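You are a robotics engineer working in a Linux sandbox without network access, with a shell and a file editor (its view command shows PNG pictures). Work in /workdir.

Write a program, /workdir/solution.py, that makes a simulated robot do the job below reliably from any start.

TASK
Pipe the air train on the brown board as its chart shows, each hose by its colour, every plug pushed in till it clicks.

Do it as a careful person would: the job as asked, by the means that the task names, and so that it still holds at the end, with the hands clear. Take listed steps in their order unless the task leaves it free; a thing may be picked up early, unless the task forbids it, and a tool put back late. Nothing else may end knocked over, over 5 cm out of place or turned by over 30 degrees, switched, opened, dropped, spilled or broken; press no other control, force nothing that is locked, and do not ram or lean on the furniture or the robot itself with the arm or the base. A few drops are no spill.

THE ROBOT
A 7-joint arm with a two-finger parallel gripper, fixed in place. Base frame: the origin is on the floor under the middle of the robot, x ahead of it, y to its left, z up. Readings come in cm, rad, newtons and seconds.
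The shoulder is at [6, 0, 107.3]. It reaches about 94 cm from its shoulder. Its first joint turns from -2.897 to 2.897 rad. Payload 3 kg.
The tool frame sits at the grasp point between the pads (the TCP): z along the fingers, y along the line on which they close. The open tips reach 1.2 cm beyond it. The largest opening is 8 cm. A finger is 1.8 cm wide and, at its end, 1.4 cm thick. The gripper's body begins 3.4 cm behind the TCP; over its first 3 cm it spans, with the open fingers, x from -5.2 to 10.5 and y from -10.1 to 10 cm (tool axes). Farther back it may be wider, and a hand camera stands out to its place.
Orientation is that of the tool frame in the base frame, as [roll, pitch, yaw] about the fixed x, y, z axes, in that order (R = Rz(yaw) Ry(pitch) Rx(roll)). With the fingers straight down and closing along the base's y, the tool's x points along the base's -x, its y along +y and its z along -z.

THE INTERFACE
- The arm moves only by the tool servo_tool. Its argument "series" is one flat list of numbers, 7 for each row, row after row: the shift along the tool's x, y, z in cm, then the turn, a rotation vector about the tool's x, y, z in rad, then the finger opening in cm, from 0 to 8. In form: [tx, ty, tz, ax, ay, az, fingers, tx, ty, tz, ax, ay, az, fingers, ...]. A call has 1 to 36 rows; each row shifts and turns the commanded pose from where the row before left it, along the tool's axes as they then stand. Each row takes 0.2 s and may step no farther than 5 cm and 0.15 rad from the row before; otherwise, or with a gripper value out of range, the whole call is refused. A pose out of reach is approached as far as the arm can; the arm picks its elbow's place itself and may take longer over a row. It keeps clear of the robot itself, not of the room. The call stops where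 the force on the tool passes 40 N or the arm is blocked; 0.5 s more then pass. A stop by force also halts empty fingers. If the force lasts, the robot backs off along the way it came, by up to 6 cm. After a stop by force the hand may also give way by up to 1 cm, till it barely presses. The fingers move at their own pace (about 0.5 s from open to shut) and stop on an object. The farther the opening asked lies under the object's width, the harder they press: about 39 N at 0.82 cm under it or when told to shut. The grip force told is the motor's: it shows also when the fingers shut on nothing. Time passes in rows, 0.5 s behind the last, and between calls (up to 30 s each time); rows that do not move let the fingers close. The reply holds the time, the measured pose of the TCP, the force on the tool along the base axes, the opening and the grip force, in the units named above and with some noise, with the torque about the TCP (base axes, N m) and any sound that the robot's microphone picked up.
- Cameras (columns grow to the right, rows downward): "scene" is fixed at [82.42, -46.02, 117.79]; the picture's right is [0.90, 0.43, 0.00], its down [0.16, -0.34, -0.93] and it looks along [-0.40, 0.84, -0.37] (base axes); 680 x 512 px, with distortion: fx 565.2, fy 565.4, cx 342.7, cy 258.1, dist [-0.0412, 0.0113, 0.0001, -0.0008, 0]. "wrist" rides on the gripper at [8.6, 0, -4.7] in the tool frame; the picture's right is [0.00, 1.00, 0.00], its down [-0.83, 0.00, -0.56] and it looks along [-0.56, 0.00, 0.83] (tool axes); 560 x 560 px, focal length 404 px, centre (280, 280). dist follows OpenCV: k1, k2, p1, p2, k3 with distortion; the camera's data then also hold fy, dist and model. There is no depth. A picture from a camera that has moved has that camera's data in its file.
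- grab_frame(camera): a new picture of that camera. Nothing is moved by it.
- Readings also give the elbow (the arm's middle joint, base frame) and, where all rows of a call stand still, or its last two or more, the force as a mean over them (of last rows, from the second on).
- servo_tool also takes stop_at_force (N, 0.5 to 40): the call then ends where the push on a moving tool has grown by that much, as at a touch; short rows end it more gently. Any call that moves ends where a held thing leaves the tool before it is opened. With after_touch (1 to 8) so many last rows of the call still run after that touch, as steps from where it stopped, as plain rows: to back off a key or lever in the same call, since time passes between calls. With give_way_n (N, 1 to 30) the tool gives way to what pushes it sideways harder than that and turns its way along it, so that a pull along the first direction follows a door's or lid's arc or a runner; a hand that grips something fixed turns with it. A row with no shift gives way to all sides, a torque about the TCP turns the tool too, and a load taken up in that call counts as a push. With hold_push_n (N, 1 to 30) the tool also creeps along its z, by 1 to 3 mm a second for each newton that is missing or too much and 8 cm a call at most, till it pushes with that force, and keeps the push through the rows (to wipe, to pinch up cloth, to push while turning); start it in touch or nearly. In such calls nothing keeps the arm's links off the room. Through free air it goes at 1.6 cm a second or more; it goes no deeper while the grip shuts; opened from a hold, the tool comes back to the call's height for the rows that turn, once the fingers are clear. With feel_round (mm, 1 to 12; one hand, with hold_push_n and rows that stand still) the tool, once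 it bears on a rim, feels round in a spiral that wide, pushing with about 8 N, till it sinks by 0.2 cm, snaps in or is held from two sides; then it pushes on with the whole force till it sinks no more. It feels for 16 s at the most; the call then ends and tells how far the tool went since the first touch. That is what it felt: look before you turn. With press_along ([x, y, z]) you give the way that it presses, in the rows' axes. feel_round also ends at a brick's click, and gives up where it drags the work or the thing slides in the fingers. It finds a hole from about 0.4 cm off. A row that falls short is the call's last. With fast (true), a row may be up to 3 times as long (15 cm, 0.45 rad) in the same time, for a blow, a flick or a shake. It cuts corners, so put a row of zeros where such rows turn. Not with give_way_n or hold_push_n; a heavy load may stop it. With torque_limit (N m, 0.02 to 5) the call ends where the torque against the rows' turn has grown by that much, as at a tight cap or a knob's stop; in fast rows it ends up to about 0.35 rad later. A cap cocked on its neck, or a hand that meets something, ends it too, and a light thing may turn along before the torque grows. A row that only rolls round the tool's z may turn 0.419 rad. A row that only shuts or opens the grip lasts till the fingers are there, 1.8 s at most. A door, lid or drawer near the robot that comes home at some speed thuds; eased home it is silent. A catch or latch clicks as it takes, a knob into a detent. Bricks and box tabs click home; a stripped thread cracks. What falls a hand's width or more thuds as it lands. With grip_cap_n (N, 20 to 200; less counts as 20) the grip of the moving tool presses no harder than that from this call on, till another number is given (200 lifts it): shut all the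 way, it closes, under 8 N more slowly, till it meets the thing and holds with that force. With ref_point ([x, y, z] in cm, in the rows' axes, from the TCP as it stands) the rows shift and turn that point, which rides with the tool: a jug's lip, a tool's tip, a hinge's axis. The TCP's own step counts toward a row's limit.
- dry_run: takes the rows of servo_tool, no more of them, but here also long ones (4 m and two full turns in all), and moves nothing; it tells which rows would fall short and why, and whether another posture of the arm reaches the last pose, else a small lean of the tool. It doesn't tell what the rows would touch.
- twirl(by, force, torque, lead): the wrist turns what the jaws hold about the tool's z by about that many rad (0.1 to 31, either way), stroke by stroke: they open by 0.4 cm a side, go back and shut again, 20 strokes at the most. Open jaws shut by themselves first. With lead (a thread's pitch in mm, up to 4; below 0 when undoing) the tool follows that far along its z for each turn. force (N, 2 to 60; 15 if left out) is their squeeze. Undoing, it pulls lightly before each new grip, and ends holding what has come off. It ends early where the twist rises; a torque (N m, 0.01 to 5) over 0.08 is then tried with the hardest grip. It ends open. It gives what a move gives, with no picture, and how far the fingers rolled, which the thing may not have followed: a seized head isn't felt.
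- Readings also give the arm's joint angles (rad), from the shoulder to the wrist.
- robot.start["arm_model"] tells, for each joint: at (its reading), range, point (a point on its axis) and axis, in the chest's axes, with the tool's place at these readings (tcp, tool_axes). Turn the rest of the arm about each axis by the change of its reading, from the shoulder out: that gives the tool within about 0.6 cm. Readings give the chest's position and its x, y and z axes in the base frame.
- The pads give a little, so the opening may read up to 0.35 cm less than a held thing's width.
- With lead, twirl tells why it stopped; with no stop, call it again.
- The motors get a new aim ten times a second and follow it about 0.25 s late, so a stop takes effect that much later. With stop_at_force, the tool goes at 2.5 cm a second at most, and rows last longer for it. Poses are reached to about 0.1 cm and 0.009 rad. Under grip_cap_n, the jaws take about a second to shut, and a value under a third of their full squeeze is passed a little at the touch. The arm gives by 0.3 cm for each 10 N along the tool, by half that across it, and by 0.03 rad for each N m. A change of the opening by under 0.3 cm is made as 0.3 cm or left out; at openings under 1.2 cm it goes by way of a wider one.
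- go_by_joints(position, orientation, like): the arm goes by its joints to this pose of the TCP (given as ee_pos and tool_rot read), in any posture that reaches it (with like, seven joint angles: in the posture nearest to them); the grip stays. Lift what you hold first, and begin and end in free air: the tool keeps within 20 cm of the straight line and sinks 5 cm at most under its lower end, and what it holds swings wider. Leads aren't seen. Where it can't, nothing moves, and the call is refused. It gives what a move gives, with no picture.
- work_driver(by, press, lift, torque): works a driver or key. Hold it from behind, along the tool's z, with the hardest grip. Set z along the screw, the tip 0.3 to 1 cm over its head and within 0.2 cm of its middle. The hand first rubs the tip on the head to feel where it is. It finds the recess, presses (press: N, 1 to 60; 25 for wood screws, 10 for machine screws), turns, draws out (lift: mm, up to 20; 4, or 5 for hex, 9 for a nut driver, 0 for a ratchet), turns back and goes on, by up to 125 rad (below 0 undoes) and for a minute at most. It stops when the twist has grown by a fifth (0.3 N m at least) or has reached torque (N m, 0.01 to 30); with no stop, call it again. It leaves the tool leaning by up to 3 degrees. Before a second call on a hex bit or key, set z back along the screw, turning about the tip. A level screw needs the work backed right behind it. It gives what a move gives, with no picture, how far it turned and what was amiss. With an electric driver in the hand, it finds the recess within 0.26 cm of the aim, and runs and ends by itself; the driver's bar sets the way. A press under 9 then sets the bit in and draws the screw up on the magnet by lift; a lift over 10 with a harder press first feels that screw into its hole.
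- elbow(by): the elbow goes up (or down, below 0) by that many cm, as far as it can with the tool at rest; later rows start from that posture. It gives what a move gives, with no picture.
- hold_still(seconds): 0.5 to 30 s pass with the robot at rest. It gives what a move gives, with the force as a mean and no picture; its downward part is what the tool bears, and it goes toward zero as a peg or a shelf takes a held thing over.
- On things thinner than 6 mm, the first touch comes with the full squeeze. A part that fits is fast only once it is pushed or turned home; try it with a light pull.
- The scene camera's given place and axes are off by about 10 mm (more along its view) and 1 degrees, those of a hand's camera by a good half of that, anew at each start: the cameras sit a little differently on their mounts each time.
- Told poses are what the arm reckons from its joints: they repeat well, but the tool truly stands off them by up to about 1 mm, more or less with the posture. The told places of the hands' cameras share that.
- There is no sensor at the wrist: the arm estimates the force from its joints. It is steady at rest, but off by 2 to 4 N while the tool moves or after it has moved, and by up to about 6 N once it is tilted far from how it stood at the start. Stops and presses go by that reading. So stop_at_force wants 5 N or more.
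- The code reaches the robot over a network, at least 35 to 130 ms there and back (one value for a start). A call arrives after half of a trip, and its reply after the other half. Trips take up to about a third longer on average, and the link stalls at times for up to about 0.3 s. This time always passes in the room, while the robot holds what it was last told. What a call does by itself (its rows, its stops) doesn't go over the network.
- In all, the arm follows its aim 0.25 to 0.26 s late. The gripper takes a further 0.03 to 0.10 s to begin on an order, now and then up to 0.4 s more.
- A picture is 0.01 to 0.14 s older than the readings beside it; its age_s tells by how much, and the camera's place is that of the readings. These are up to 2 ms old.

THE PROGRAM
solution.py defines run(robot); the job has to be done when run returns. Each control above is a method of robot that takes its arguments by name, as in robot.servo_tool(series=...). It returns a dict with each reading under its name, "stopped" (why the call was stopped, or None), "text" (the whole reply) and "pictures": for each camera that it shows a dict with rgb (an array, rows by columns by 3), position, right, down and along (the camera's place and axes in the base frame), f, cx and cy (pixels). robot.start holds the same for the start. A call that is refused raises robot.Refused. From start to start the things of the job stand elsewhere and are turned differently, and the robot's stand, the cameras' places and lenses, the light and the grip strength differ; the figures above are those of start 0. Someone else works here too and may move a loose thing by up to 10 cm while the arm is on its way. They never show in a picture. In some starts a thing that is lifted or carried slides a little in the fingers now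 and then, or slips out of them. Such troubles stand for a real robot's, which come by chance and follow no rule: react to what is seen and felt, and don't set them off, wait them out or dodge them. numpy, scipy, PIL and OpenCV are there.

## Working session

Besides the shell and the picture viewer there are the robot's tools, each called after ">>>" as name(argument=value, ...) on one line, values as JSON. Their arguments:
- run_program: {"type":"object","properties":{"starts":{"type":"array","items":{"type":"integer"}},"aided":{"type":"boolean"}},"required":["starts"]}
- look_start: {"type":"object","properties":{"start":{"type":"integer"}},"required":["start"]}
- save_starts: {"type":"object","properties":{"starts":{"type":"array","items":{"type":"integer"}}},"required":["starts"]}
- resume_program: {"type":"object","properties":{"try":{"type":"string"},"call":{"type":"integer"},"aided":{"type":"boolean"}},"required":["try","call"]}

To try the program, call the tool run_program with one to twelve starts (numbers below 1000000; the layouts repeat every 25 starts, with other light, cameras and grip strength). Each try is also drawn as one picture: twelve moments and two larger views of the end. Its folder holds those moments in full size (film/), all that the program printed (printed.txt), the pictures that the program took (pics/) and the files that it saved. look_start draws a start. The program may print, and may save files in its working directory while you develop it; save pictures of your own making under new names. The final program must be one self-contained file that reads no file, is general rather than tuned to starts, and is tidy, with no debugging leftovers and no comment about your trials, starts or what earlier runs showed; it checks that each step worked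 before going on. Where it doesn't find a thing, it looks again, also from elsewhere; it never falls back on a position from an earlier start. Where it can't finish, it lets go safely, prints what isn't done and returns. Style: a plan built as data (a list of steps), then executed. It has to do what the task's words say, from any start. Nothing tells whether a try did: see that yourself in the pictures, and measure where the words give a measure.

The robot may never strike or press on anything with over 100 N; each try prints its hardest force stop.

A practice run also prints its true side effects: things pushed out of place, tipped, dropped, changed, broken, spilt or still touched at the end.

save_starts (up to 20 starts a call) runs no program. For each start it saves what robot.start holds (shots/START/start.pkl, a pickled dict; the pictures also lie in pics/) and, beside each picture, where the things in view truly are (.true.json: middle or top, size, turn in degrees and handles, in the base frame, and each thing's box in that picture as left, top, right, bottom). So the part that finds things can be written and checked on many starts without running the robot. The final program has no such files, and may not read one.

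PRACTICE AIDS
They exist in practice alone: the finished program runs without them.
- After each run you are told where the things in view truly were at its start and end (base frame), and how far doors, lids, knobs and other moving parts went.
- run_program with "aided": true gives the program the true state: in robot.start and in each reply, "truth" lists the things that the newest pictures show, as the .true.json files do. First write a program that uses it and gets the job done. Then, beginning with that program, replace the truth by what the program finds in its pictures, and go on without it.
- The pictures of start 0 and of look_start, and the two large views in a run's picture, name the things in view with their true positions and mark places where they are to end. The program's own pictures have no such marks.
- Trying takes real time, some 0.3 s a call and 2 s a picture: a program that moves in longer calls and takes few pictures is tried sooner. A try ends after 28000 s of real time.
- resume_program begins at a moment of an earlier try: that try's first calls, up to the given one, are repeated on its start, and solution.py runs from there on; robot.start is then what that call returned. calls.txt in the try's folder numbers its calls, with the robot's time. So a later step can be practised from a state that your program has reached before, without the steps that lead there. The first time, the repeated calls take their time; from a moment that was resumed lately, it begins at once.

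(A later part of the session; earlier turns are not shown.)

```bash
        """Looks for the hose's loose ends, first where they were, then everywhere. Returns the views."""
        if colour in self.hanging:
            s, _, z = self.hanging[colour]
            views = self.look_round(np.array([s, -3.5, z + 2]), FROM_FRONT, 23)
            self.confirm(colour, views)
            if any(end.plug for end in self.sight(colour, views, (s - 8, s + 8, -11, 3, 1, 15))):
                return views
        anchor = self.anchor(colour)
        targets = [self.middle(colour)] if self.ends[colour] else [] if anchor is None else [anchor]
        targets += sorted(STATIONS, key=lambda station: np.linalg.norm(station - (targets + STATIONS)[0]))
        for target in targets:
            for _ in range(3):
                views = self.look_round(target, FROM_ABOVE, 33)
                box = (target[0] - 24, target[0] + 24, TABLE_TOP[2] - 2, target[1] + 22, 0.3, 16)
                ends = self.sight(colour, views, box)
                if not ends or np.linalg.norm(self.middle(colour) - target) < (9 if ends[0].plug else 3):
                    break
                target = self.middle(colour)
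            if ends:
                for other in CHART:
                    if other != colour and (np.linalg.norm(balls_of(self.ends[other])[:, :3] - target, axis=1) < 16).any():
                        self.sight(other, views, (*box[:5], 2.7))
                return views
        raise Trouble(f"the {colour} hose is not to be seen")

    def middle(self, colour):
        """The middle of the loose part of a hose, as last seen."""
        points = np.vstack([End(end.plug, end.line[:16 if end.plug else None]).balls[:, :3] for end in self.ends[colour]])
        return np.clip((points.min(0) + points.max(0)) / 2, (TABLE_TOP[0], TABLE_TOP[2], 0), (TABLE_TOP[1], 15, 10))

    def stands(self, colour, socket, views):
        """Whether the views show a plug of that colour fully home in the socket; None if they don't show the place."""
        views = [view for view in views if view.sight(seat(socket).at(np.array([1.8, 4.5])))[2].all()]
        if len(views) < 2:
            return None
        plug, _ = fit_plug(views, colour, seat(socket))
        return likeness(views, colour, *plug)[0] > 0.5 and np.linalg.norm(plug.at(2.4) - seat(socket).at(2.4)) < 0.35

    def confirm(self, colour, views):
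        """Checks that the hose's plugs which have clicked still stand in their sockets."""
        for socket in self.seated & set(CHART[colour]):
            if self.stands(colour, socket, views) in (None, True):
                continue
            self.seated.discard(socket)
            self.hanging.pop(colour, None)
            self.ends[colour] = [End(None, SOCKETS[socket][None])]
            raise Trouble(f"the {colour} plug doesn't stand in {socket}")
EOF
cat > dev/src/i_choose.py <<'EOF'


# ---------------------------------------------------------------- choosing how to take and where to put

# A place to take a hose by, and how far along the hose it is from the plug that is wanted.
Handle = namedtuple("Handle", "point axis radius arc")


class Planner(Watcher):
    def placements(self, colour, held, side):
        """Sockets and headings for the held plug that leave the hand room, each with a cost, the best first."""
        free, obstacles, options = self.free_sockets(colour), self.obstacles(), []
        hand = np.vstack([PALM, finger_points(2.0)])
        for socket, yaw in product(free, np.radians(np.arange(-50, 51, 10))):
            room = gap(placed(hand, *upright(held, yaw, seat(socket).tip)), obstacles).min()
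            cost = abs(yaw) * 1.5 + 40 * max(0.0, 0.1 - room)
            if len(free) == 2:
                cost += hanging_cost(socket, free[1 - free.index(socket)], yaw, side)
            options.append((cost, socket, yaw))
        return sorted(options)

    def placement(self, colour, held, side):
        for _, socket, yaw in self.placements(colour, held, side):
            if all(self.arm.postures(upright(held, yaw, SOCKETS[socket] + shift)) for shift in ([0, 0, -1], [0, -8, 2])):
                return socket, yaw
        raise Trouble(f"the arm can't reach a socket of the {colour} hose")

    def onward_cost(self, colour, end):
        """How much worse it is to seat this end first than the other one."""
        if self.anchor(colour) is not None or not end.plug:
            return 0.0
        this, other = (self.placements(colour, HELD, side)[0][0] for side in (end.side, -end.side))
        return max(0.0, this - other)

    def choose_grasp(self, colour, leeway):
        """The best slanted grasp on a loose plug: its end, the skew of the jaws and the grasp; or None."""
        obstacles, balls, options = self.obstacles(), balls_of(sum(self.ends.values(), [])), []
        for end in self.ends[colour]:
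            if not end.plug or (onward := self.onward_cost(colour, end)) > leeway:
                continue
            around = apart_from(balls, end.plug.at(2.4), end.plug.axis)
            for (way, cost), skew, slant, opening in product(
                    ways_onto(end.plug.axis), (0, 8, -8, 16, -16), (45, 49, 39, 53), (3.4, 2.4)):
                cost += onward + abs(skew) / 6 + abs(slant - 45) / 6 + 0.6 * (opening < 3)
                if opening > 2.2 + 0.03 * abs(skew):
                    options.append((cost, end, around, way, skew, np.radians(slant), opening))
        best = None
        for cost, end, around, way, skew, slant, opening in sorted(options, key=lambda option: option[0]):
            if best and cost > best[0]:
                break
            grasp = plug_grasp(skewed(end.plug, way, skew), way, slant, opening)
            if not self.arm.kinematics.may_reach(grasp.pose) or (room := grasp.room(obstacles)) < 0.25:
                continue
            clutter = grasp.clutter(around)
            cost += 4 * clutter + 3 * max(0.0, 0.9 - room)
            if clutter < 0.5 and (not best or cost < best[0]) and self.reaches(grasp):
                best = cost, end, skew, grasp
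        return best and best[1:]

    def reaches(self, grasp):
        return bool(self.arm.postures(grasp.pose) and self.arm.postures(grasp.before))

    def suits(self, plug):
        """Whether a plug that lay about so could be grasped slantwise, with some leeway."""
        level = Plug(np.r_[plug.tip[:2], 0.72], unit(plug.axis * [1, 1, 0]))
        grasps = [plug_grasp(skewed(level, UP, skew), -UP) for skew in (0, -20, 20)]
        return (all(self.arm.kinematics.may_reach(grasp.before, 3.5) for grasp in grasps)
                and grasps[0].room(SOLIDS[:-1]) > 1.4 and all(self.arm.postures(grasp.pose) for grasp in grasps))

    def handles(self, colour, wanted):
        """Places to take the hose by, each with a cost."""
        loose, flat, out = self.anchor(colour) is None, lies_flat(self.ends[colour]), []
        for end in self.ends[colour]:
            if end.plug:
                arc = -2 if end is wanted else HOSE_LENGTH + 2
                out.append((3.0 * (not flat) + 4.0 * (arc > 0), Handle(end.plug.at(2.7), end.plug.axis, 0.72, arc)))
        first = 0 if wanted.plug or not loose else max(0, HOSE_LENGTH - len(wanted.line)) // 2
        for k in range(2, min(len(wanted.line) - 2, HOSE_LENGTH if loose else 13)):
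            point, axis, arc = wanted.line[k], unit(wanted.line[k - 1] - wanted.line[k + 1]), first + k
            if point[2] < 1.0:
                point, axis = np.r_[point[:2], HOSE_RADIUS], unit(axis * [1, 1, 0])
            near_plug, near_middle = 1.5 + arc / 4 + 3 * (loose and not flat), 2 + abs(arc - HOSE_LENGTH / 2) / 2
            out.append((min(near_plug, near_middle, 6), Handle(point, axis, HOSE_RADIUS, arc)))
        return [(cost, handle) for cost, handle in out if handle.point[2] > 0]

    def handle_grasps(self, colour, wanted, tried):
        """Grasps on the hose or a plug by which it can be moved, the best first."""
        obstacles, balls, queue = self.obstacles(), balls_of(sum(self.ends.values(), [])), []
        for (cost, handle), skew, slant, camera in product(
                self.handles(colour, wanted), (0, 20, -20), np.radians([0, 25, -25, 48, -48]), (1, -1)):
            cost += abs(slant) * 2 + abs(skew) / 12 + 2 * sum(np.linalg.norm(handle.point - x) < 2.5 for x in tried)
            way = ways_onto(handle.axis)[0][0]
            depth = 1.2 * np.cos(slant) + 0.9 * abs(np.sin(slant)) - min(0.8, handle.point[2] - 0.06)
            queue.append((cost, len(queue), False, handle, (turn(way * np.radians(skew)) @ handle.axis, way, slant, depth,
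                                                           2 * handle.radius + 1.3 + 0.03 * abs(skew), camera)))
        heapq.heapify(queue)
        while queue:
            cost, rank, checked, handle, grasp = heapq.heappop(queue)
            if checked:
                if self.reaches(grasp):
                    yield handle, grasp
                continue
            grasp = grasp_at(handle.point, *grasp)
            if self.arm.kinematics.may_reach(grasp.before) and grasp.room(obstacles) > 0.5:
                cost += 5 * grasp.clutter(apart_from(balls, handle.point, handle.axis))
                heapq.heappush(queue, (cost, rank, True, handle, grasp))

    def level_moves(self, colour, points, heavy, pivot):
        """Turns about pivot and shifts that leave the points on free table, the heavy ones well inside its edge."""
        rest = balls_of(sum((ends for other, ends in self.ends.items() if other != colour), []))
        rest = cKDTree(np.vstack([rest[:, :2], [999, 999]]))
        shifts, anchor, options = lattice((-45, 45, -33, 15, 0, 0), 1.5), self.anchor(colour), []
        for angle in np.radians(np.arange(-180, 180, 12)):
            moved = (pivot + shifts[:, None] + (points - pivot) @ turn(UP * angle).T) * [1, 1, 0]
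            inland = np.min([moved[..., 0] - TABLE_TOP[0], TABLE_TOP[1] - moved[..., 0], moved[..., 1] - TABLE_TOP[2]], 0)
            fine = (gap(moved, [BOARD, CHART_STAND]).min(1) > 1.0) & (inland > 0.5 + 3.0 * heavy).all(1)
            if anchor is not None:
                fine &= np.abs(np.linalg.norm(pivot + shifts - anchor, axis=1) - 19) < 6
            crowding = np.maximum(0, 3.5 - rest.query(moved[fine, :, :2], distance_upper_bound=4)[0]) * (1 + 3 * heavy)
            costs = np.linalg.norm(moved[fine] - points * [1, 1, 0], axis=2).mean(1) + 3 * abs(angle) + 8 * crowding.mean(1)
            costs += 4 * np.maximum(0, 6 - inland[fine][:, heavy].min(1, initial=6)) / 2.5
            options += [(cost, angle, shift) for cost, shift in zip(costs, shifts[fine])]
        return [option[1:] for option in sorted(options, key=lambda option: option[0])]

    def ways_over_table(self, colour, wanted, handle, grasp):
        """For a hose that lies flat: key poses that slide it, or lift it and lay it down, where it suits."""
        ends = self.ends[colour]
        plugs = [end.plug.at(back) for end in ends if end.plug for back in (1.0, 3.0)]
        line = wanted.line[:HOSE_LENGTH if self.anchor(colour) is None else 8:3]
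        points = np.vstack([*plugs, line])
        plug = wanted.plug or Plug(wanted.line[0], unit(wanted.line[0] - wanted.line[2]))
        for angle, shift in self.level_moves(colour, points, np.arange(len(points)) < len(plugs), handle.point):
            motion = sliding(handle.point, angle, shift)
            if np.linalg.norm(plug.moved(motion).tip - plug.tip) < 2.5 or not self.suits(plug.moved(motion)):
                continue
            goal = compose(motion, grasp.pose)
            if abs(handle.arc - HOSE_LENGTH / 2) < 10 and self.anchor(colour) is None:
                trail = 0.6 * motion.R @ (wanted.line[[0, -1]].mean(0) - handle.point) * [1, 1, 0]
                height = (HOSE_LENGTH / 2 + abs(handle.arc - HOSE_LENGTH / 2) + 5) * UP
                yield [Pose(grasp.pose.p + height, grasp.pose.R), Pose(goal.p + trail + height, goal.R),
                       Pose(goal.p + 2 * UP, goal.R), goal]
                continue
            motions = [sliding(handle.point, angle * share, shift * share) for share in np.linspace(0, 1, 5)]
            if min(gap(placed(points * [1, 1, 0], *x), BOARD).min() for x in motions[2:]) > -0.1:
                yield [Pose(x.p + SLIDE_HEIGHT * UP, x.R) for x in (compose(x, grasp.pose) for x in motions)] + [goal]

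    def ways_to_table(self, colour, handle, grasp):
        """For a loose hose that lies draped: key poses that lift it off and lay it down on a wide free place."""
        height = HOSE_LENGTH / 2 + abs(handle.arc - HOSE_LENGTH / 2) + 5
        disc = np.array([handle.point + radius * heading(yaw) for radius in (5, 11) for yaw in np.arange(8) * np.pi / 4])
        moves = [shift for angle, shift in self.level_moves(colour, disc, np.ones(16, bool), handle.point) if abs(angle) < 0.01]
        top = Pose(np.r_[grasp.pose.p[:2], height + 11], grasp.pose.R)
        for shift, yaw in product(moves[:40:4], np.arange(4) * np.pi / 2):
            goal = Pose(np.r_[(handle.point + shift)[:2], 2.0], frame(-UP, heading(yaw)))
            yield [top, Pose(goal.p + (height + 9) * UP, goal.R), Pose(goal.p + 3 * UP, goal.R), goal]

    def ways_to_front(self, colour, wanted, handle, grasp):
        """For a hose that is fast at one end: key poses that bring its other plug to stand before the board."""
        anchor, (s, d, z) = self.anchor(colour), wanted.plug.tip if wanted.plug else (0, 9, 9)
        toward = np.sign(SOCKETS[self.free_sockets(colour)[0]][0] - anchor[0])
        length, offset = handle.arc + SLEEVE_END, grasp.pose.p - handle.point
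        height = length + 12.5 if z > 6.5 or d > 1.7 else handle.point[2] + 2
        for aside in (4, 6.5, 1.5):
            goal = np.array([anchor[0] + toward * aside, -7.0, length + 0.3])
            keys = [np.r_[handle.point[:2], height], np.r_[handle.point[0], -9, height], goal + 2 * UP, goal]
            yield [Pose(key + offset, grasp.pose.R) for key in keys]

    def choose_move(self, colour, tried):
        """A handle, a grasp on it, and the key poses that take the hose to a better place."""
        ends = self.ends[colour]
        wanted = min(ends, key=lambda end: self.onward_cost(colour, end) + 0.05 * np.linalg.norm(end.line[0] - self.arm.kinematics.shoulder))
        for handle, grasp in islice(self.handle_grasps(colour, wanted, tried), 8):
            if lies_flat(ends):
                ways = self.ways_over_table(colour, wanted, handle, grasp)
            elif self.anchor(colour) is None:
                ways = self.ways_to_table(colour, handle, grasp)
            else:
                ways = self.ways_to_front(colour, wanted, handle, grasp)
            for way in islice(ways, 25):
                if all(Grasp(pose, -UP, grasp.opening).room(SOLIDS) > 0.4 and self.arm.postures(pose) for pose in way[::-1]):
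                    return handle, grasp, way
        raise Trouble(f"the hand can't bring the {colour} hose to a better place")
EOF
cat > dev/src/j_work.py <<'EOF'


# ---------------------------------------------------------------- handling

SLIDE_HEIGHT = 4.0
# Where a held plug's tip waits, from its socket.
WAITING = np.array([0.0, -8.5, 2.5])
# Tilts of a plug that sticks in its socket, in degrees: about the jaws' line and across it.
ROCKING = [(3, 0), (-3, 0), (0, 2.5), (0, -2.5), (6, 0), (-6, 0), (9, 0), (-9, 0)]


class Job(Planner):
    way_back = ()

    def reach_for(self, grasp, onward):
        """Brings the open hand before a grasp, in the posture from which it best goes on through those poses."""
        arm = self.arm
        lasts = arm.postures(onward[-1])[:4]
        if not lasts:
            raise NoWay("the arm can't reach where the hose is to go")
        arm.grip(grasp.opening)
        postures = sorted(arm.postures(grasp.before), key=lambda q: arm.paths(q, [grasp.before, *onward], lasts)[0][1])
        for posture in postures:
            with suppress(NoWay):
                return arm.travel(grasp.before, postures=[posture])
        raise NoWay("the arm can't get to the hose")

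    def close_on(self, grasp, least, most):
        arm = self.arm
        arm.line([Pose(grasp.pose.p - 1.5 * grasp.way, grasp.pose.R)], stop_at_force=12)
        arm.line([grasp.pose], step=0.3, stop_at_force=12)
        if np.linalg.norm(arm.pose.p - grasp.pose.p) > 0.45:
            raise Trouble("the open hand stopped short of its grasp")
        arm.grip(0.0)
        if not least < arm.width < most:
            raise Trouble(f"the fingers closed to {arm.width:.2f} cm")

    def let_go(self, opening, way):
        """Opens the fingers and draws the hand back."""
        self.arm.grip(opening)
        self.way_back = ()
        self.arm.line([Pose(self.arm.pose.p - 6 * way, self.arm.pose.R)], step=1.0)

    def move_hose(self, colour, tried):
        """Brings a hose whose plugs can't be grasped slantwise to a better place."""
        arm = self.arm
        handle, grasp, way = self.choose_move(colour, tried)
        tried.append(handle.point)
        self.reach_for(grasp, way[:-1])
        if misfit([arm.view()], colour, handle.point[None])[0] > 0.6:
            raise Trouble(f"the {colour} hose is no longer where it was")
        self.close_on(grasp, 0.25, 2 * handle.radius + 0.4)
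        self.way_back = (way[0], grasp.pose)
        arm.travel(way[-2], [way[:-2]], arch=colour)
        arm.line([Pose(way[-1].p + 0.1 * UP, way[-1].R)], step=0.5, stop_at_force=10)
        self.ends[colour] = [end.moved(compose(way[-1], inverse(grasp.pose))) for end in self.ends[colour]]
        self.let_go(grasp.opening, unit(way[-1].R[:, 2] - UP * (way[-1].p[2] < 3)))

    def carry_way(self, grasp, plug, goal):
        """Key poses that take a grasped plug upright, clear of the units, toward the goal."""
        hangs = plug.axis[2] < -0.7
        first = Pose(grasp.pose.p + (1.7 * UP if hangs else -4 * grasp.way), grasp.pose.R)
        facing = grasp.way if hangs else -plug.axis
        s, d, z = first.p
        front = -8.5 if hangs else -13.0
        if BOARD[0] - 12 < s < BOARD[1] + 12 or d < front:
            d = np.clip(d, -15.0, front)
        R = upright(plug.moved(inverse(grasp.pose)), np.arctan2(-facing[0], facing[1]), UP).R
        out = [Pose(np.array([s, d, z]), first.R)] * int(hangs)
        return [first, *out, Pose(np.array([s, d, max(goal.p[2], z)]), R), Pose(np.r_[goal.p[0], min(goal.p[1], front), goal.p[2]], goal.R)]

    def in_hand(self, colour, view, expected):
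        """The held plug in the tool's axes. Along the line of sight, only a large change is believed."""
        to_tool = inverse(view.tool)

        def prior(plug):
            plug = plug.moved(to_tool)
            return [plug.at(2.6)[1] / 0.4, *(plug.axis - expected.axis) / 0.03]

        guess = expected.moved(view.tool)
        tips = guess.tip + np.outer(np.linspace(-1.5, 2.0, 36), guess.axis)
        guess = Plug(tips[likeness([view], colour, tips, np.tile(guess.axis, (36, 1))).argmax()], guess.axis)
        plug, _ = fit_plug([view], colour, guess, prior)
        held, ray = plug.moved(to_tool), unit(plug.tip - view.camera.p) @ view.tool.R
        if likeness([view], colour, *plug) < 0.55 or not 2.85 < held.tip @ held.axis < 4.5:
            raise Trouble(f"the {colour} plug doesn't sit right in the fingers")
        deeper = (held.tip - expected.tip) @ ray
        if abs(deeper) < 0.7:
            held = Plug(held.tip - deeper * ray, unit([expected.axis[0], held.axis[1] / 2, expected.axis[2]]))
        return held

    def side_seen(self, colour, view, held, expected):
        """On which side of the hand the hose's other plug hangs."""
        tip, right = held.moved(view.tool).tip, -view.tool.R[:, 1]
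        scores = {}
        for side in (-1, 1):
            tips = tip + lattice((3, 9, -2, 2, -8.5, -3), 0.4) @ np.array([side * right, np.cross(UP, right), UP])
            scores[side] = likeness([view], colour, tips, np.tile(-UP, (len(tips), 1))).max()
        return -expected if scores[-expected] > max(0.7, scores[expected] + 0.1) else expected

    def take(self, colour):
        """Takes a loose plug and holds it upright before its socket. Returns how it is held, and where it goes."""
        arm, tried = self.arm, []
        views = self.locate(colour)
        while not (choice := self.choose_grasp(colour, 2.5 + 3 * len(tried))):
            if len(tried) == 3:
                raise Trouble(f"no plug of the {colour} hose can be grasped")
            self.move_hose(colour, tried)
            views = self.locate(colour)
        end, skew, grasp = choice
        side = end.side if self.anchor(colour) is None else 0
        socket, yaw = self.placement(colour, HELD, side)
        plug = skewed(end.plug, grasp.way, skew)
        held = plug.moved(inverse(grasp.pose))
        goal = upright(held, yaw, SOCKETS[socket] + WAITING)
        self.reach_for(grasp, self.carry_way(grasp, plug, goal) + [goal])
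        view = arm.view()
        if likeness([view], colour, *end.plug) < 0.55:
            raise Trouble(f"the {colour} plug is no longer where it was")
        plug = skewed(fit_plug(views + [view], colour, end.plug)[0], grasp.way, skew)
        grasp = plug_grasp(plug, grasp.way, np.arcsin(held.axis[2]), grasp.opening)
        self.close_on(grasp, 1.2, 1.7)
        held = self.in_hand(colour, arm.view(), plug.moved(inverse(arm.pose)))
        way = self.carry_way(grasp, plug, goal)
        self.way_back = (*way[-2::-1], Pose(grasp.pose.p + 0.3 * UP, grasp.pose.R))
        arm.line(way[:1], step=1.0)
        arm.travel(goal, [way[1:]], load=held.at(np.array([0.0, 2.0])), arch=colour)
        view = arm.view()
        held = self.in_hand(colour, view, held)
        if side and self.side_seen(colour, view, held, side) != side:
            side = -side
            socket, yaw = self.placement(colour, held, side)
            goal = upright(held, yaw, SOCKETS[socket] + WAITING)
            arm.travel(goal, [[Pose(x.p - [0, 4, 0], x.R) for x in (arm.pose, goal)]], arch=colour)
        return held, socket, yaw, side

    def push_home(self, colour, held, socket, yaw):
        """Brings the pin over the hole, finds it, and pushes till the plug clicks."""
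        arm, face = self.arm, SOCKETS[socket]

        def depth():
            return face[2] - held.moved(arm.pose).tip[2]

        def press(rows, force, **options):
            arm.servo(rows, hold_push_n=force, press_along=(-UP @ arm.pose.R).tolist(), **options)
            if arm.width < 1.1:
                raise Trouble(f"the {colour} plug left the fingers")
            return arm.heard("snap")

        if not arm.line([upright(held, yaw, face + shift) for shift in ([0, -4, 1.5], [0, 0, 1.2])], step=1.0):
            raise Trouble(f"the way to {socket} was blocked ({arm.reading['stopped']})")
        held = self.in_hand(colour, arm.view(), held)
        for _ in range(2):
            arm.line([upright(held, yaw, face + 0.3 * UP)], step=0.5)
        arm.line([upright(held, yaw, face - 0.7 * UP)], step=0.12, stop_at_force=8)
        clicked = False
        for wide in (4, 9):
            if depth() < 0.25:
                clicked = press([np.zeros(6)] * 4, 12, feel_round=wide)
                arm.line([upright(held, yaw, held.moved(arm.pose).tip)])
        if depth() < 0.25:
            raise Trouble(f"the pin doesn't find the hole of {socket}")
        clicked, tilt = clicked or press([np.zeros(6)] * 6, 24), np.zeros(3)
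        for pitch, roll in ROCKING:
            if clicked:
                break
            rock = np.radians(pitch * np.array([0, 1, 0]) + roll * np.cross(held.axis, [0, 1, 0])) - tilt
            count, tilt = int(np.ceil(np.linalg.norm(rock) / 0.012)), tilt + rock
            clicked = press([np.r_[0, 0, 0, rock / count]] * count + [np.zeros(6)] * 2, 28, ref_point=held.at(0.6).tolist())
        if not clicked:
            raise Trouble(f"the {colour} plug doesn't click in {socket}")

    def plug_in(self, colour):
        """Takes one loose plug of the hose and seats it."""
        held, socket, yaw, side = self.take(colour)
        self.push_home(colour, held, socket, yaw)
        self.seated.add(socket)
        self.ends[colour] = []
        self.hanging.pop(colour, None)
        feet = [SOCKETS[name] for name in CHART[colour] if name in self.seated] + [self.anchor(colour)]
        if side:
            self.hanging[colour] = hanging_place(socket, yaw, side)
            feet.append(self.hanging[colour])
        low, high = np.min(feet, axis=0), np.max(feet, axis=0)
        self.arm.arches[colour] = (low[0] - 1.5, high[0] + 1.5, low[1] - 2.5, 2.5, 0, high[2] + 18)
        self.let_go(2.1, heading(yaw) - 0.4 * UP)
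        print(f"{colour} plug clicked into {socket}")

    def pipe(self, colour):
        while self.free_sockets(colour):
            self.plug_in(colour)

    def inspect(self, colour):
        """Looks at the hose's plugs, and seats any that has come out."""
        self.pipe(colour)
        middle = np.mean([SOCKETS[socket] for socket in CHART[colour]], axis=0)
        self.confirm(colour, self.look_round(middle + 2 * UP, FROM_FRONT, 30))

    def recover(self):
        """After a trouble: puts back what the hand still holds, and clears the hand."""
        arm = self.arm
        if self.way_back and arm.width > 0.25:
            with suppress(Trouble):
                if arm.pose.p[2] > 9 and gap(arm.pose.p * [1, 1, 0], BOARD) < 0.1:
                    arm.line([Pose(arm.pose.p + shift, arm.pose.R) for shift in ([0, 0, 2.5], [0, -9, 3])], step=0.7)
                arm.travel(self.way_back[-2], [self.way_back[:-2]], arch="any")
                arm.line(self.way_back[-1:], step=0.7, stop_at_force=10)
        if arm.opening < 8:
            self.let_go(min(8.0, max(arm.opening, arm.width + 1.2)), arm.pose.R[:, 2])

    def park(self):
        self.arm.grip(8.0)
        self.arm.travel(Pose(np.array([18, -22, 34.0]), frame(-UP, -heading(0))))


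# ---------------------------------------------------------------- the plan

Step = namedtuple("Step", "name action arguments tries")


def execute(job, plan):
    """Runs the steps in order, each till it works or its tries are used up. Returns those that never worked."""
    failed = []
    for step in plan:
        for _ in range(step.tries):
            try:
                step.action(job, *step.arguments)
                break
            except Trouble as trouble:
                print(f"{step.name}: {trouble}")
                job.recover()
        else:
            failed.append(step)
    return failed


def run(robot):
    job = Job(robot)
    survey = [Step("find the board", Job.find_board, (), 2),
              Step("measure the board", Job.measure_board, (), 2),
              Step("find the hoses", Job.find_hoses, (), 2)]
    if not any(execute(job, [step]) for step in survey):
        order = job.order()
        execute(job, [*(Step(f"pipe the {colour} hose", Job.pipe, (colour,), 5) for colour in order),
                      *(Step(f"check the {colour} hose", Job.inspect, (colour,), 3) for colour in order),
                      Step("draw the hand clear", Job.park, (), 2)])
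    missing = [f"{colour} in {socket}" for colour in CHART for socket in job.free_sockets(colour)]
    print("not done: " + ", ".join(missing) if missing else "all nine plugs are in")
EOF
python3 - <<'EOF'
def sub(f,a,b,cnt=1):
    s=open(f).read(); assert a in s,(f,a); open(f,'w').write(s.replace(a,b,cnt))
f='/workdir/dev/src/a_base.py'
sub(f,'''from collections import namedtuple
from functools import cached_property
from itertools import combinations, permutations, product
''','''import heapq
from collections import namedtuple
from contextlib import suppress
from functools import cached_property, lru_cache
from itertools import combinations, islice, permutations, product
''')
sub(f,'''def unit(v):''','''class NoWay(Trouble):
    """The arm can't get to a pose; it has come to no harm."""


def unit(v):''')
f='/workdir/dev/src/c_world.py'
sub(f,'def finger_points(opening):','@lru_cache\ndef finger_points(opening):')
f='/workdir/dev/src/f_arm.py'
sub(f,'''        self.origin, self.mount = SAME, SAME
        self.kinematics = Kinematics(robot.start, SAME)
        self.camera_offsets = []
        self.opening = 8.0
        self.solids = np.array([(-150, 150, -150, 150, 0, TABLE + 12)], float)
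        self.hoses = {}

    def work_in(self, origin):
        self.origin, self.kinematics, self.solids = origin, Kinematics(self.robot.start, origin), SOLIDS
''','''        self.mount, self.camera_offsets = SAME, []
        self.opening = 8.0
        self.arches = {}
        self.work_in(SAME)

    def work_in(self, origin):
        self.origin, self.kinematics = origin, Kinematics(self.robot.start, origin)
        self.solids = np.array([(-150, 150, -150, 150, 0, TABLE + 12)]) if origin is SAME else SOLIDS
''')
sub(f,'''    def path_room(self, Q, load):
        """For each posture, how far the whole arm and its load keep from the workplace and the hoses."""''','''    def path_room(self, Q, load, arches):
        """For each posture, how far the whole arm and its load keep from the workplace and the arches."""''')
sub(f,'np.vstack([self.solids, *self.hoses.values()])','np.vstack([self.solids, *arches])')
sub(f,'''load=np.zeros((0, 3))):
        """Goes to the goal by the joints, on the first way that is clear."""
        lasts = postures or self.postures(goal)
''','''load=np.zeros((0, 3)), arch=None):
        """Goes to the goal by the joints, on the first way that is clear of all but the named hose's arch."""
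        lasts = postures or self.postures(goal)
        arches = [box for colour, box in self.arches.items() if arch not in (colour, "any")]
''')
sub(f,'self.path_room(Q, load)','self.path_room(Q, load, arches)')
sub(f,'raise Trouble("the arm finds no clear way','raise NoWay("the arm finds no clear way')
sub(f,'raise Trouble(f"a move was refused','raise NoWay(f"a move was refused')
EOF
cat > dev/wrap.py <<'EOF'


# ======== development wrapper (not part of the final program)
import pickle as _pk, time as _tm, traceback as _tb, builtins as _bi
np.set_printoptions(precision=2, suppress=True, linewidth=200)
_LOG = {'views': [], 'events': []}
_OUT = open('dbg.txt', 'w')
_S = {}
def dbg(*a):
    _bi.print('[%4.0f #%d v%d]' % (_S['arm'].reading['clock'] if 'arm' in _S else 0, _S.get('n', 0), len(_LOG['views'])), *a, file=_OUT); _OUT.flush()
def print(*a):
    dbg('>>', *a); _S.setdefault('said', []).append(' '.join(map(str, a)))
class _Spy:
    def __init__(s, r): s._r = r; s.start = r.start; s.Refused = r.Refused
    def __getattr__(s, name):
        f = getattr(s._r, name)
        def g(**kw):
            _S['n'] = _S.get('n', 0) + 1
            try: rep = f(**kw)
            except s.Refused as e: dbg('   refused', name, str(e)[:100]); raise
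            if rep.get('truth'): _S['truth'] = rep['truth']
            h = [l for l in rep['text'].split('\n') if l.startswith('heard')]
            st = rep.get('stopped') or ''
            if (h and h != ['heard: snap']) or (st and 'sank and bears' not in st and not ('as much as was asked' in st and _S.get('ins'))): dbg('   !', name, h, st[:110], rep.get('force'), 'w', rep.get('opening'))
            return rep
        return g
def _wrap(cls, name, after, before=None):
    f = getattr(cls, name)
    def g(self, *a, **k):
        if before: before(self, a)
        t = _tm.process_time(); r = f(self, *a, **k); after(self, r, a, _tm.process_time() - t); return r
    setattr(cls, name, g)
def _tr(colour):
    o = _S['arm'].origin
    return [(o.R.T @ (np.array(t['centre']) - o.p)).round(1).tolist() for t in _S.get('truth', []) if t['name'] == colour + ' hose plug']
def _state(job): return dict(seated=set(job.seated), ends={c: [(e.plug and tuple(e.plug), e.line) for e in es] for c, es in job.ends.items()}, hanging=dict(job.hanging), arches=dict(job.arm.arches), under=set(job.under), origin=tuple(job.arm.origin), mount=tuple(job.arm.mount), offsets=[tuple(x) for x in job.arm.camera_offsets[-5:]], n=_S.get('n'), v=len(_LOG['views']), q=job.arm.joints, opening=job.arm.opening, reading={k: job.arm.reading[k] for k in ('ee_pos', 'tool_rot', 'joint angles', 'opening')})
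def _v(s, v, a, t):
    _S['arm'] = s; v.index = len(_LOG['views']); _LOG['views'].append(dict(camera=tuple(v.camera), tool=tuple(v.tool), opening=v.opening, origin=tuple(s.origin), truth=_S.get('truth'), f=v.focal))
_wrap(Arm, 'view', _v)
_wrap(Job, 'measure_board', lambda s, r, a, t: dbg('board', s.arm.origin.p, 'shoulder', s.arm.kinematics.shoulder, 'mount', s.arm.mount.p))
def _e(e): return (e.plug and (e.plug.at(2.4).round(1).tolist(), e.plug.axis.round(2).tolist()), len(e.line), e.side)
def _sg(s, r, a, t): _LOG['events'].append(('sight', a[0], [v.index for v in a[1]], a[2], _state(s)))
_wrap(Job, 'sight', _sg)
def _lo(s, r, a, t):
    _LOG['events'].append(('located', a[0], [v.index for v in r], _state(s)))
    es = s.ends[a[0]]; tr = _tr(a[0])
    err = [round(float(min([np.linalg.norm(e.plug.at(2.4) - x) for x in tr], default=-1)), 1) for e in es if e.plug]
    dbg('located', a[0], [v.index for v in r], *map(_e, es), 'err', err, *(['truth', tr] if len(err) < len(s.free_sockets(a[0])) or max(err) > 0.35 else []))
_wrap(Job, 'locate', _lo, lambda s, a: _LOG['events'].append(('locate', a[0], _state(s))))
_wrap(Job, 'find_hoses', lambda s, r, a, t: dbg('survey', {c: [(bool(e.plug), len(e.line)) for e in es] for c, es in s.ends.items()}, s.under))
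_wrap(Job, 'choose_grasp', lambda s, r, a, t: r and dbg(' grasp', r[0].plug.at(2.4), 'way', r[2].way, 'skew', r[1], 'slant %.0f' % np.degrees(np.arcsin(r[0].plug.axis @ r[2].pose.R[:, 2])), r[2].opening, 'room %.1f' % r[2].room(s.obstacles()), '%.0fs' % t))
_wrap(Job, 'choose_move', lambda s, r, a, t: dbg(' MOVE arc', r[0].arc, r[0].point, 'z', r[1].pose.R[:, 2], 'by', r[2][-1].p - r[1].pose.p, 'turn %.0f' % np.degrees(Rot.from_matrix(r[2][-1].R @ r[1].pose.R.T).as_rotvec()[2]), 'top %.0f' % max(x.p[2] for x in r[2]), '%.0fs' % t))
def _ih(s, r, a, t):
    _LOG['events'].append(('held', a[0], a[1].index, tuple(a[2]), tuple(r)))
    d = r.tip - a[2].tip
    if np.linalg.norm(d) > 0.2: dbg('   held', r.tip, 'change', d, 'th %.1f' % np.degrees(np.arctan2(r.axis[2], r.axis[0])), 'w', s.arm.width)
_wrap(Job, 'in_hand', _ih)
def _tk(s, r, a, t): _S['ins'] = r; _S['tips'] = []
_wrap(Job, 'take', _tk)
def _sv(s, r, a, t):
    if _S.get('ins') and s.opening == 0:
        held = Plug(*[e for e in _LOG['events'] if e[0] == 'held'][-1][4]); p = held.moved(s.pose); x = p.tip - SOCKETS[_S['ins'][1]]
        if x[2] < 0.15: _S['tips'].append(x)
    elif s.opening and _S.get('ins'):
        r = _S['ins']; T = _S['tips']; _S['ins'] = None
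        dbg('  into', r[1], 'yaw %.0f' % np.degrees(r[2]), 'side', r[3], 'depths', np.array([-x[2] for x in T]), 'off', T and np.array([T[-1] @ heading(r[2] - np.pi / 2), T[-1] @ heading(r[2])]))
_wrap(Arm, 'servo', _sv)
def _st(s, r, a, t):
    if r is not True and r is not np.True_ and (r is not None or len(s.seated) == 9): dbg('   stands?', a[0], a[1], r, [v.index for v in a[2]])
_wrap(Job, 'stands', _st)
_run = run
def run(robot):
    _LOG['start'] = {k: v for k, v in robot.start.items() if k not in ('pictures', 'truth')}
    try: _run(_Spy(robot))
    except Exception: dbg(_tb.format_exc()); _S.setdefault('said', []).append('CRASH ' + _tb.format_exc()[-300:])
    _pk.dump(_LOG, open('log.pkl', 'wb'))
    _bi.print(' | '.join(x for x in _S.get('said', []) if 'clicked into' not in x)[-300:])
EOF
cat > tmp/t5.py <<'EOF'
exec(open('/workdir/dev/rp.py').read())
L=pickle.load(open('/workdir/tmp/layouts.pkl','rb'))
for k,(o,H) in L.items():
    j=Job(FakeRobot(pickle.load(open('/workdir/shots/%d/start.pkl'%k,'rb')))); j.arm.work_in(Pose(*o))
    j.ends={c:[End(p and Plug(*p),l) for p,l in es] if c!='black' else [] for c,es in H.items()}
    print('start',k,j.arm.kinematics.shoulder)
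    for c in ['red','yellow','green','blue']:
        t=time.time(); r=j.choose_grasp(c,2.5); t1=time.time()-t
        if k==0: print('      ',[(s,[(round(x[0],1),x[1],round(np.degrees(x[2]))) for x in j.placements(c,HELD,s)[:2]]) for s in (1,-1)])
        if r: print('  ',c,'grasp',r[0].plug.at(2.4),'side',r[0].side,'skew',r[1],'way',r[2].way,'slant %.0f'%np.degrees(np.arcsin(r[0].plug.axis @ r[2].pose.R[:, 2])),r[2].opening,'%.1fs'%t1)
        else:
            try:
                t=time.time(); r=j.choose_move(c,[]); print('  ',c,'MOVE arc', r[0].arc, r[0].point, 'z', r[1].pose.R[:, 2], 'by', r[2][-1].p - r[1].pose.p, 'turn %.0f' % np.degrees(Rot.from_matrix(r[2][-1].R @ r[1].pose.R.T).as_rotvec()[2]),'%.1f+%.1fs'%(t1,time.time()-t))
            except Trouble as e: print('  ',c,e,time.time()-t)
        j.seated|=set(CHART[c]); j.ends[c]=[]
EOF
python3 tmp/t5.py
```

```text
start 0 [ 15.03 -56.31  33.28]
       [(1, [(np.float64(1.6), 'FLOW OUT', -50), (np.float64(1.6), 'FLOW OUT', -40)]), (-1, [(np.float64(1.3), 'FOAM IN', 50), (np.float64(1.3), 'FOAM IN', 40)])]
   red grasp [ 13.38 -17.94   0.77] side 1 skew 0 way [-0.02 -0.   -1.  ] slant 45 3.4 0.2s
       [(1, [(np.float64(4.8), 'FOAM OUT', 0), (np.float64(5.4), 'FOAM OUT', 10)]), (-1, [(np.float64(1.3), 'FOAM OUT', 50), (np.float64(1.3), 'FOAM OUT', 40)])]
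   yellow grasp [ 21.35 -15.37   0.78] side -1 skew 0 way [-0.02  0.1  -0.99] slant 45 3.4 0.2s
       [(1, [(np.float64(2.2), 'TRAP OUT', 0), (np.float64(3.4), 'METER IN', 0)]), (-1, [(np.float64(1.7), 'METER IN', 50), (np.float64(2.8), 'METER IN', 40)])]
   green grasp [57.67 -5.01  0.96] side 1 skew 0 way [-0.13 -0.03 -0.99] slant 45 3.4 0.2s
       [(1, [(np.float64(1.6), 'FLOW IN', -50), (np.float64(1.6), 'FLOW IN', -40)]), (-1, [(np.float64(1.3), 'DRYER OUT', 50), (np.float64(1.3), 'DRYER OUT', 40)])]
   blue MOVE arc 2 [50.65  5.61  0.32] z [-0.02  0.42 -0.91] by [  1.5 -12.   -0. ] turn -12 0.2+1.2s
start 1 [ 15.12 -56.31  33.27]
   red MOVE arc 17 [-18.7   -6.99   0.32] z [ 0.  0. -1.] by [-12.   -1.5   0. ] turn 0 0.4+0.9s
   yellow MOVE arc -2 [ 13.95 -13.97   0.85] z [ 0.41  0.19 -0.89] by [-31.5   -1.49   0.  ] turn -24 0.3+1.7s
   green grasp [58.71 -9.66  0.89] side -1 skew 0 way [-0.06  0.12 -0.99] slant 45 3.4 0.1s
   blue grasp [ 52.87 -15.83   0.77] side -1 skew 0 way [-0. -0. -1.] slant 45 3.4 0.2s
start 2 [  4.95 -56.43  33.22]
   red grasp [  5.94 -16.07   0.66] side 1 skew 0 way [-0.05  0.   -1.  ] slant 45 3.4 0.1s
   yellow grasp [ 14.62 -16.94   0.53] side -1 skew 0 way [ 0.03  0.01 -1.  ] slant 45 3.4 0.1s
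   green grasp [ 51.19 -13.11   0.77] side -1 skew 0 way [-0.    0.01 -1.  ] slant 45 3.4 0.1s
   blue MOVE arc -2 [49.63 -3.09  0.75] z [ 0.02  0.74 -0.67] by [  4.5 -10.5  -0. ] turn 48 0.1+1.1s
start 3 [ 30.03 -61.3   33.33]
   red grasp [  7.31 -15.83   0.78] side 1 skew 0 way [-0.02 -0.   -1.  ] slant 45 3.4 0.1s
   yellow grasp [ 20.9  -16.19   0.82] side -1 skew 0 way [ 0.01 -0.   -1.  ] slant 45 3.4 0.1s
   green grasp [ 56.98 -12.42   1.01] side -1 skew 0 way [-0.    0.03 -1.  ] slant 45 3.4 0.1s
   blue MOVE arc -2 [50.19 -1.94  0.83] z [-0.11  0.38 -0.92] by [ 3. -6.  0.] turn -12 0.7+0.7s
start 4 [ 15.03 -51.57  33.26]
   red grasp [  4.13 -15.95   0.67] side 1 skew -8 way [ 0.04  0.1  -0.99] slant 48 3.4 0.3s
   yellow grasp [ 16.72 -14.07   0.73] side -1 skew 16 way [ 0.    0.11 -0.99] slant 43 3.4 0.3s
   green MOVE arc 2 [61.99 -9.89  1.03] z [ 0.09 -0.15 -0.98] by [3. 0. 0.] turn 0 0.8+0.7s
   blue grasp [ 49.14 -13.81   0.77] side -1 skew 0 way [ 0.01  0.03 -1.  ] slant 45 3.4 0.2s
start 6 [  5.03 -56.3   33.29]
   red grasp [  9.74 -17.84   0.79] side 1 skew 0 way [-0.01  0.   -1.  ] slant 45 3.4 0.1s
   yellow grasp [ 29.16 -13.75   0.75] side -1 skew 16 way [-0.06  0.09 -0.99] slant 37 3.4 0.4s
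   green grasp [60.3  -6.97  0.85] side -1 skew 0 way [-0.02  0.02 -1.  ] slant 45 3.4 0.2s
   blue MOVE arc -2 [48.69 -5.76  0.83] z [-0.01  0.01 -1.  ] by [ 6.  -4.5  0. ] turn 12 0.9+0.8s
start 10 [ 15.08 -51.43  33.31]
   red grasp [  8.35 -14.4    0.82] side 1 skew 0 way [-0.02 -0.   -1.  ] slant 45 3.4 0.1s
   yellow MOVE arc -2 [ 27.38 -14.2    0.77] z [-0. -0. -1.] by [12.  -1.5  0. ] turn -24 0.4+1.1s
   green grasp [ 56.59 -14.29   0.7 ] side -1 skew 0 way [ 0.01 -0.04 -1.  ] slant 45 3.4 0.2s
   blue MOVE arc -2 [48.   -4.88  0.73] z [-0.   -0.03 -1.  ] by [ 4.5 -4.5  0. ] turn -0 0.8+0.9s
start 12 [  9.99 -66.3   33.15]
   red grasp [  7.79 -15.27   0.82] side 1 skew 0 way [-0.02  0.   -1.  ] slant 45 3.4 0.1s
   yellow grasp [ 24.85 -13.08   0.77] side -1 skew 8 way [-0.01  0.1  -0.99] slant 44 3.4 0.2s
   green grasp [ 57.44 -11.67   0.73] side -1 skew 0 way [-0.01  0.02 -1.  ] slant 45 3.4 0.2s
   blue MOVE arc -2 [44.57 -4.32  0.8 ] z [-0.08  0.67 -0.74] by [ 8.94 -7.55  0.  ] turn 60 0.5+1.0s
start 13 [ 15.69 -59.5   33.11]
   red grasp [ 11.81 -13.04   0.92] side 1 skew 0 way [-0.08  0.1  -0.99] slant 45 3.4 0.2s
   yellow grasp [ 18.8  -17.88   0.96] side -1 skew 0 way [ 0.01  0.   -1.  ] slant 45 3.4 0.1s
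   green grasp [58.18 -9.78  0.78] side -1 skew 0 way [ 0.   -0.01 -1.  ] slant 45 3.4 0.2s
   blue MOVE arc -2 [50.99 -0.8   0.71] z [ 0.  0. -1.] by [  0. -12.   0.] turn 0 0.2+0.8s
```

```bash
cd /workdir && ls && ls dev dev/src && wc -l dev/src/*.py && cat dev/build.sh
```

```text
__pycache__
dev
pics
runs
shots
solution.py
start0
tmp
dev:
base0.py
build.sh
c1.py
e1.py
e2.py
e3.py
e4.py
e5.py
e6.py
e7.py
e8.py
e9.py
exp.sh
k1.py
kin0.py
ld.py
ld2.py
mont.py
rp.py
src
src_016
t1.py
t2.py
t3.py
t4.py
t5.py
t6.py
t7.py
t8.py
v1.py
v2.py
v3.py
v4.py
vis0.py
wrap.py

dev/src:
a_base.py
b_kin.py
c_world.py
d_view.py
e_plugs.py
f_arm.py
g_grasp.py
h_job.py
i_choose.py
j_work.py
   71 dev/src/a_base.py
  103 dev/src/b_kin.py
   77 dev/src/c_world.py
  188 dev/src/d_view.py
  254 dev/src/e_plugs.py
  151 dev/src/f_arm.py
  102 dev/src/g_grasp.py
  165 dev/src/h_job.py
  182 dev/src/i_choose.py
  248 dev/src/j_work.py
 1541 total
#!/bin/sh
cd /workdir; cat dev/src/[a-z]_*.py > solution.py; [ "$1" = final ] || cat dev/wrap.py >> solution.py; python3 -m py_compile solution.py && wc -l solution.py
```

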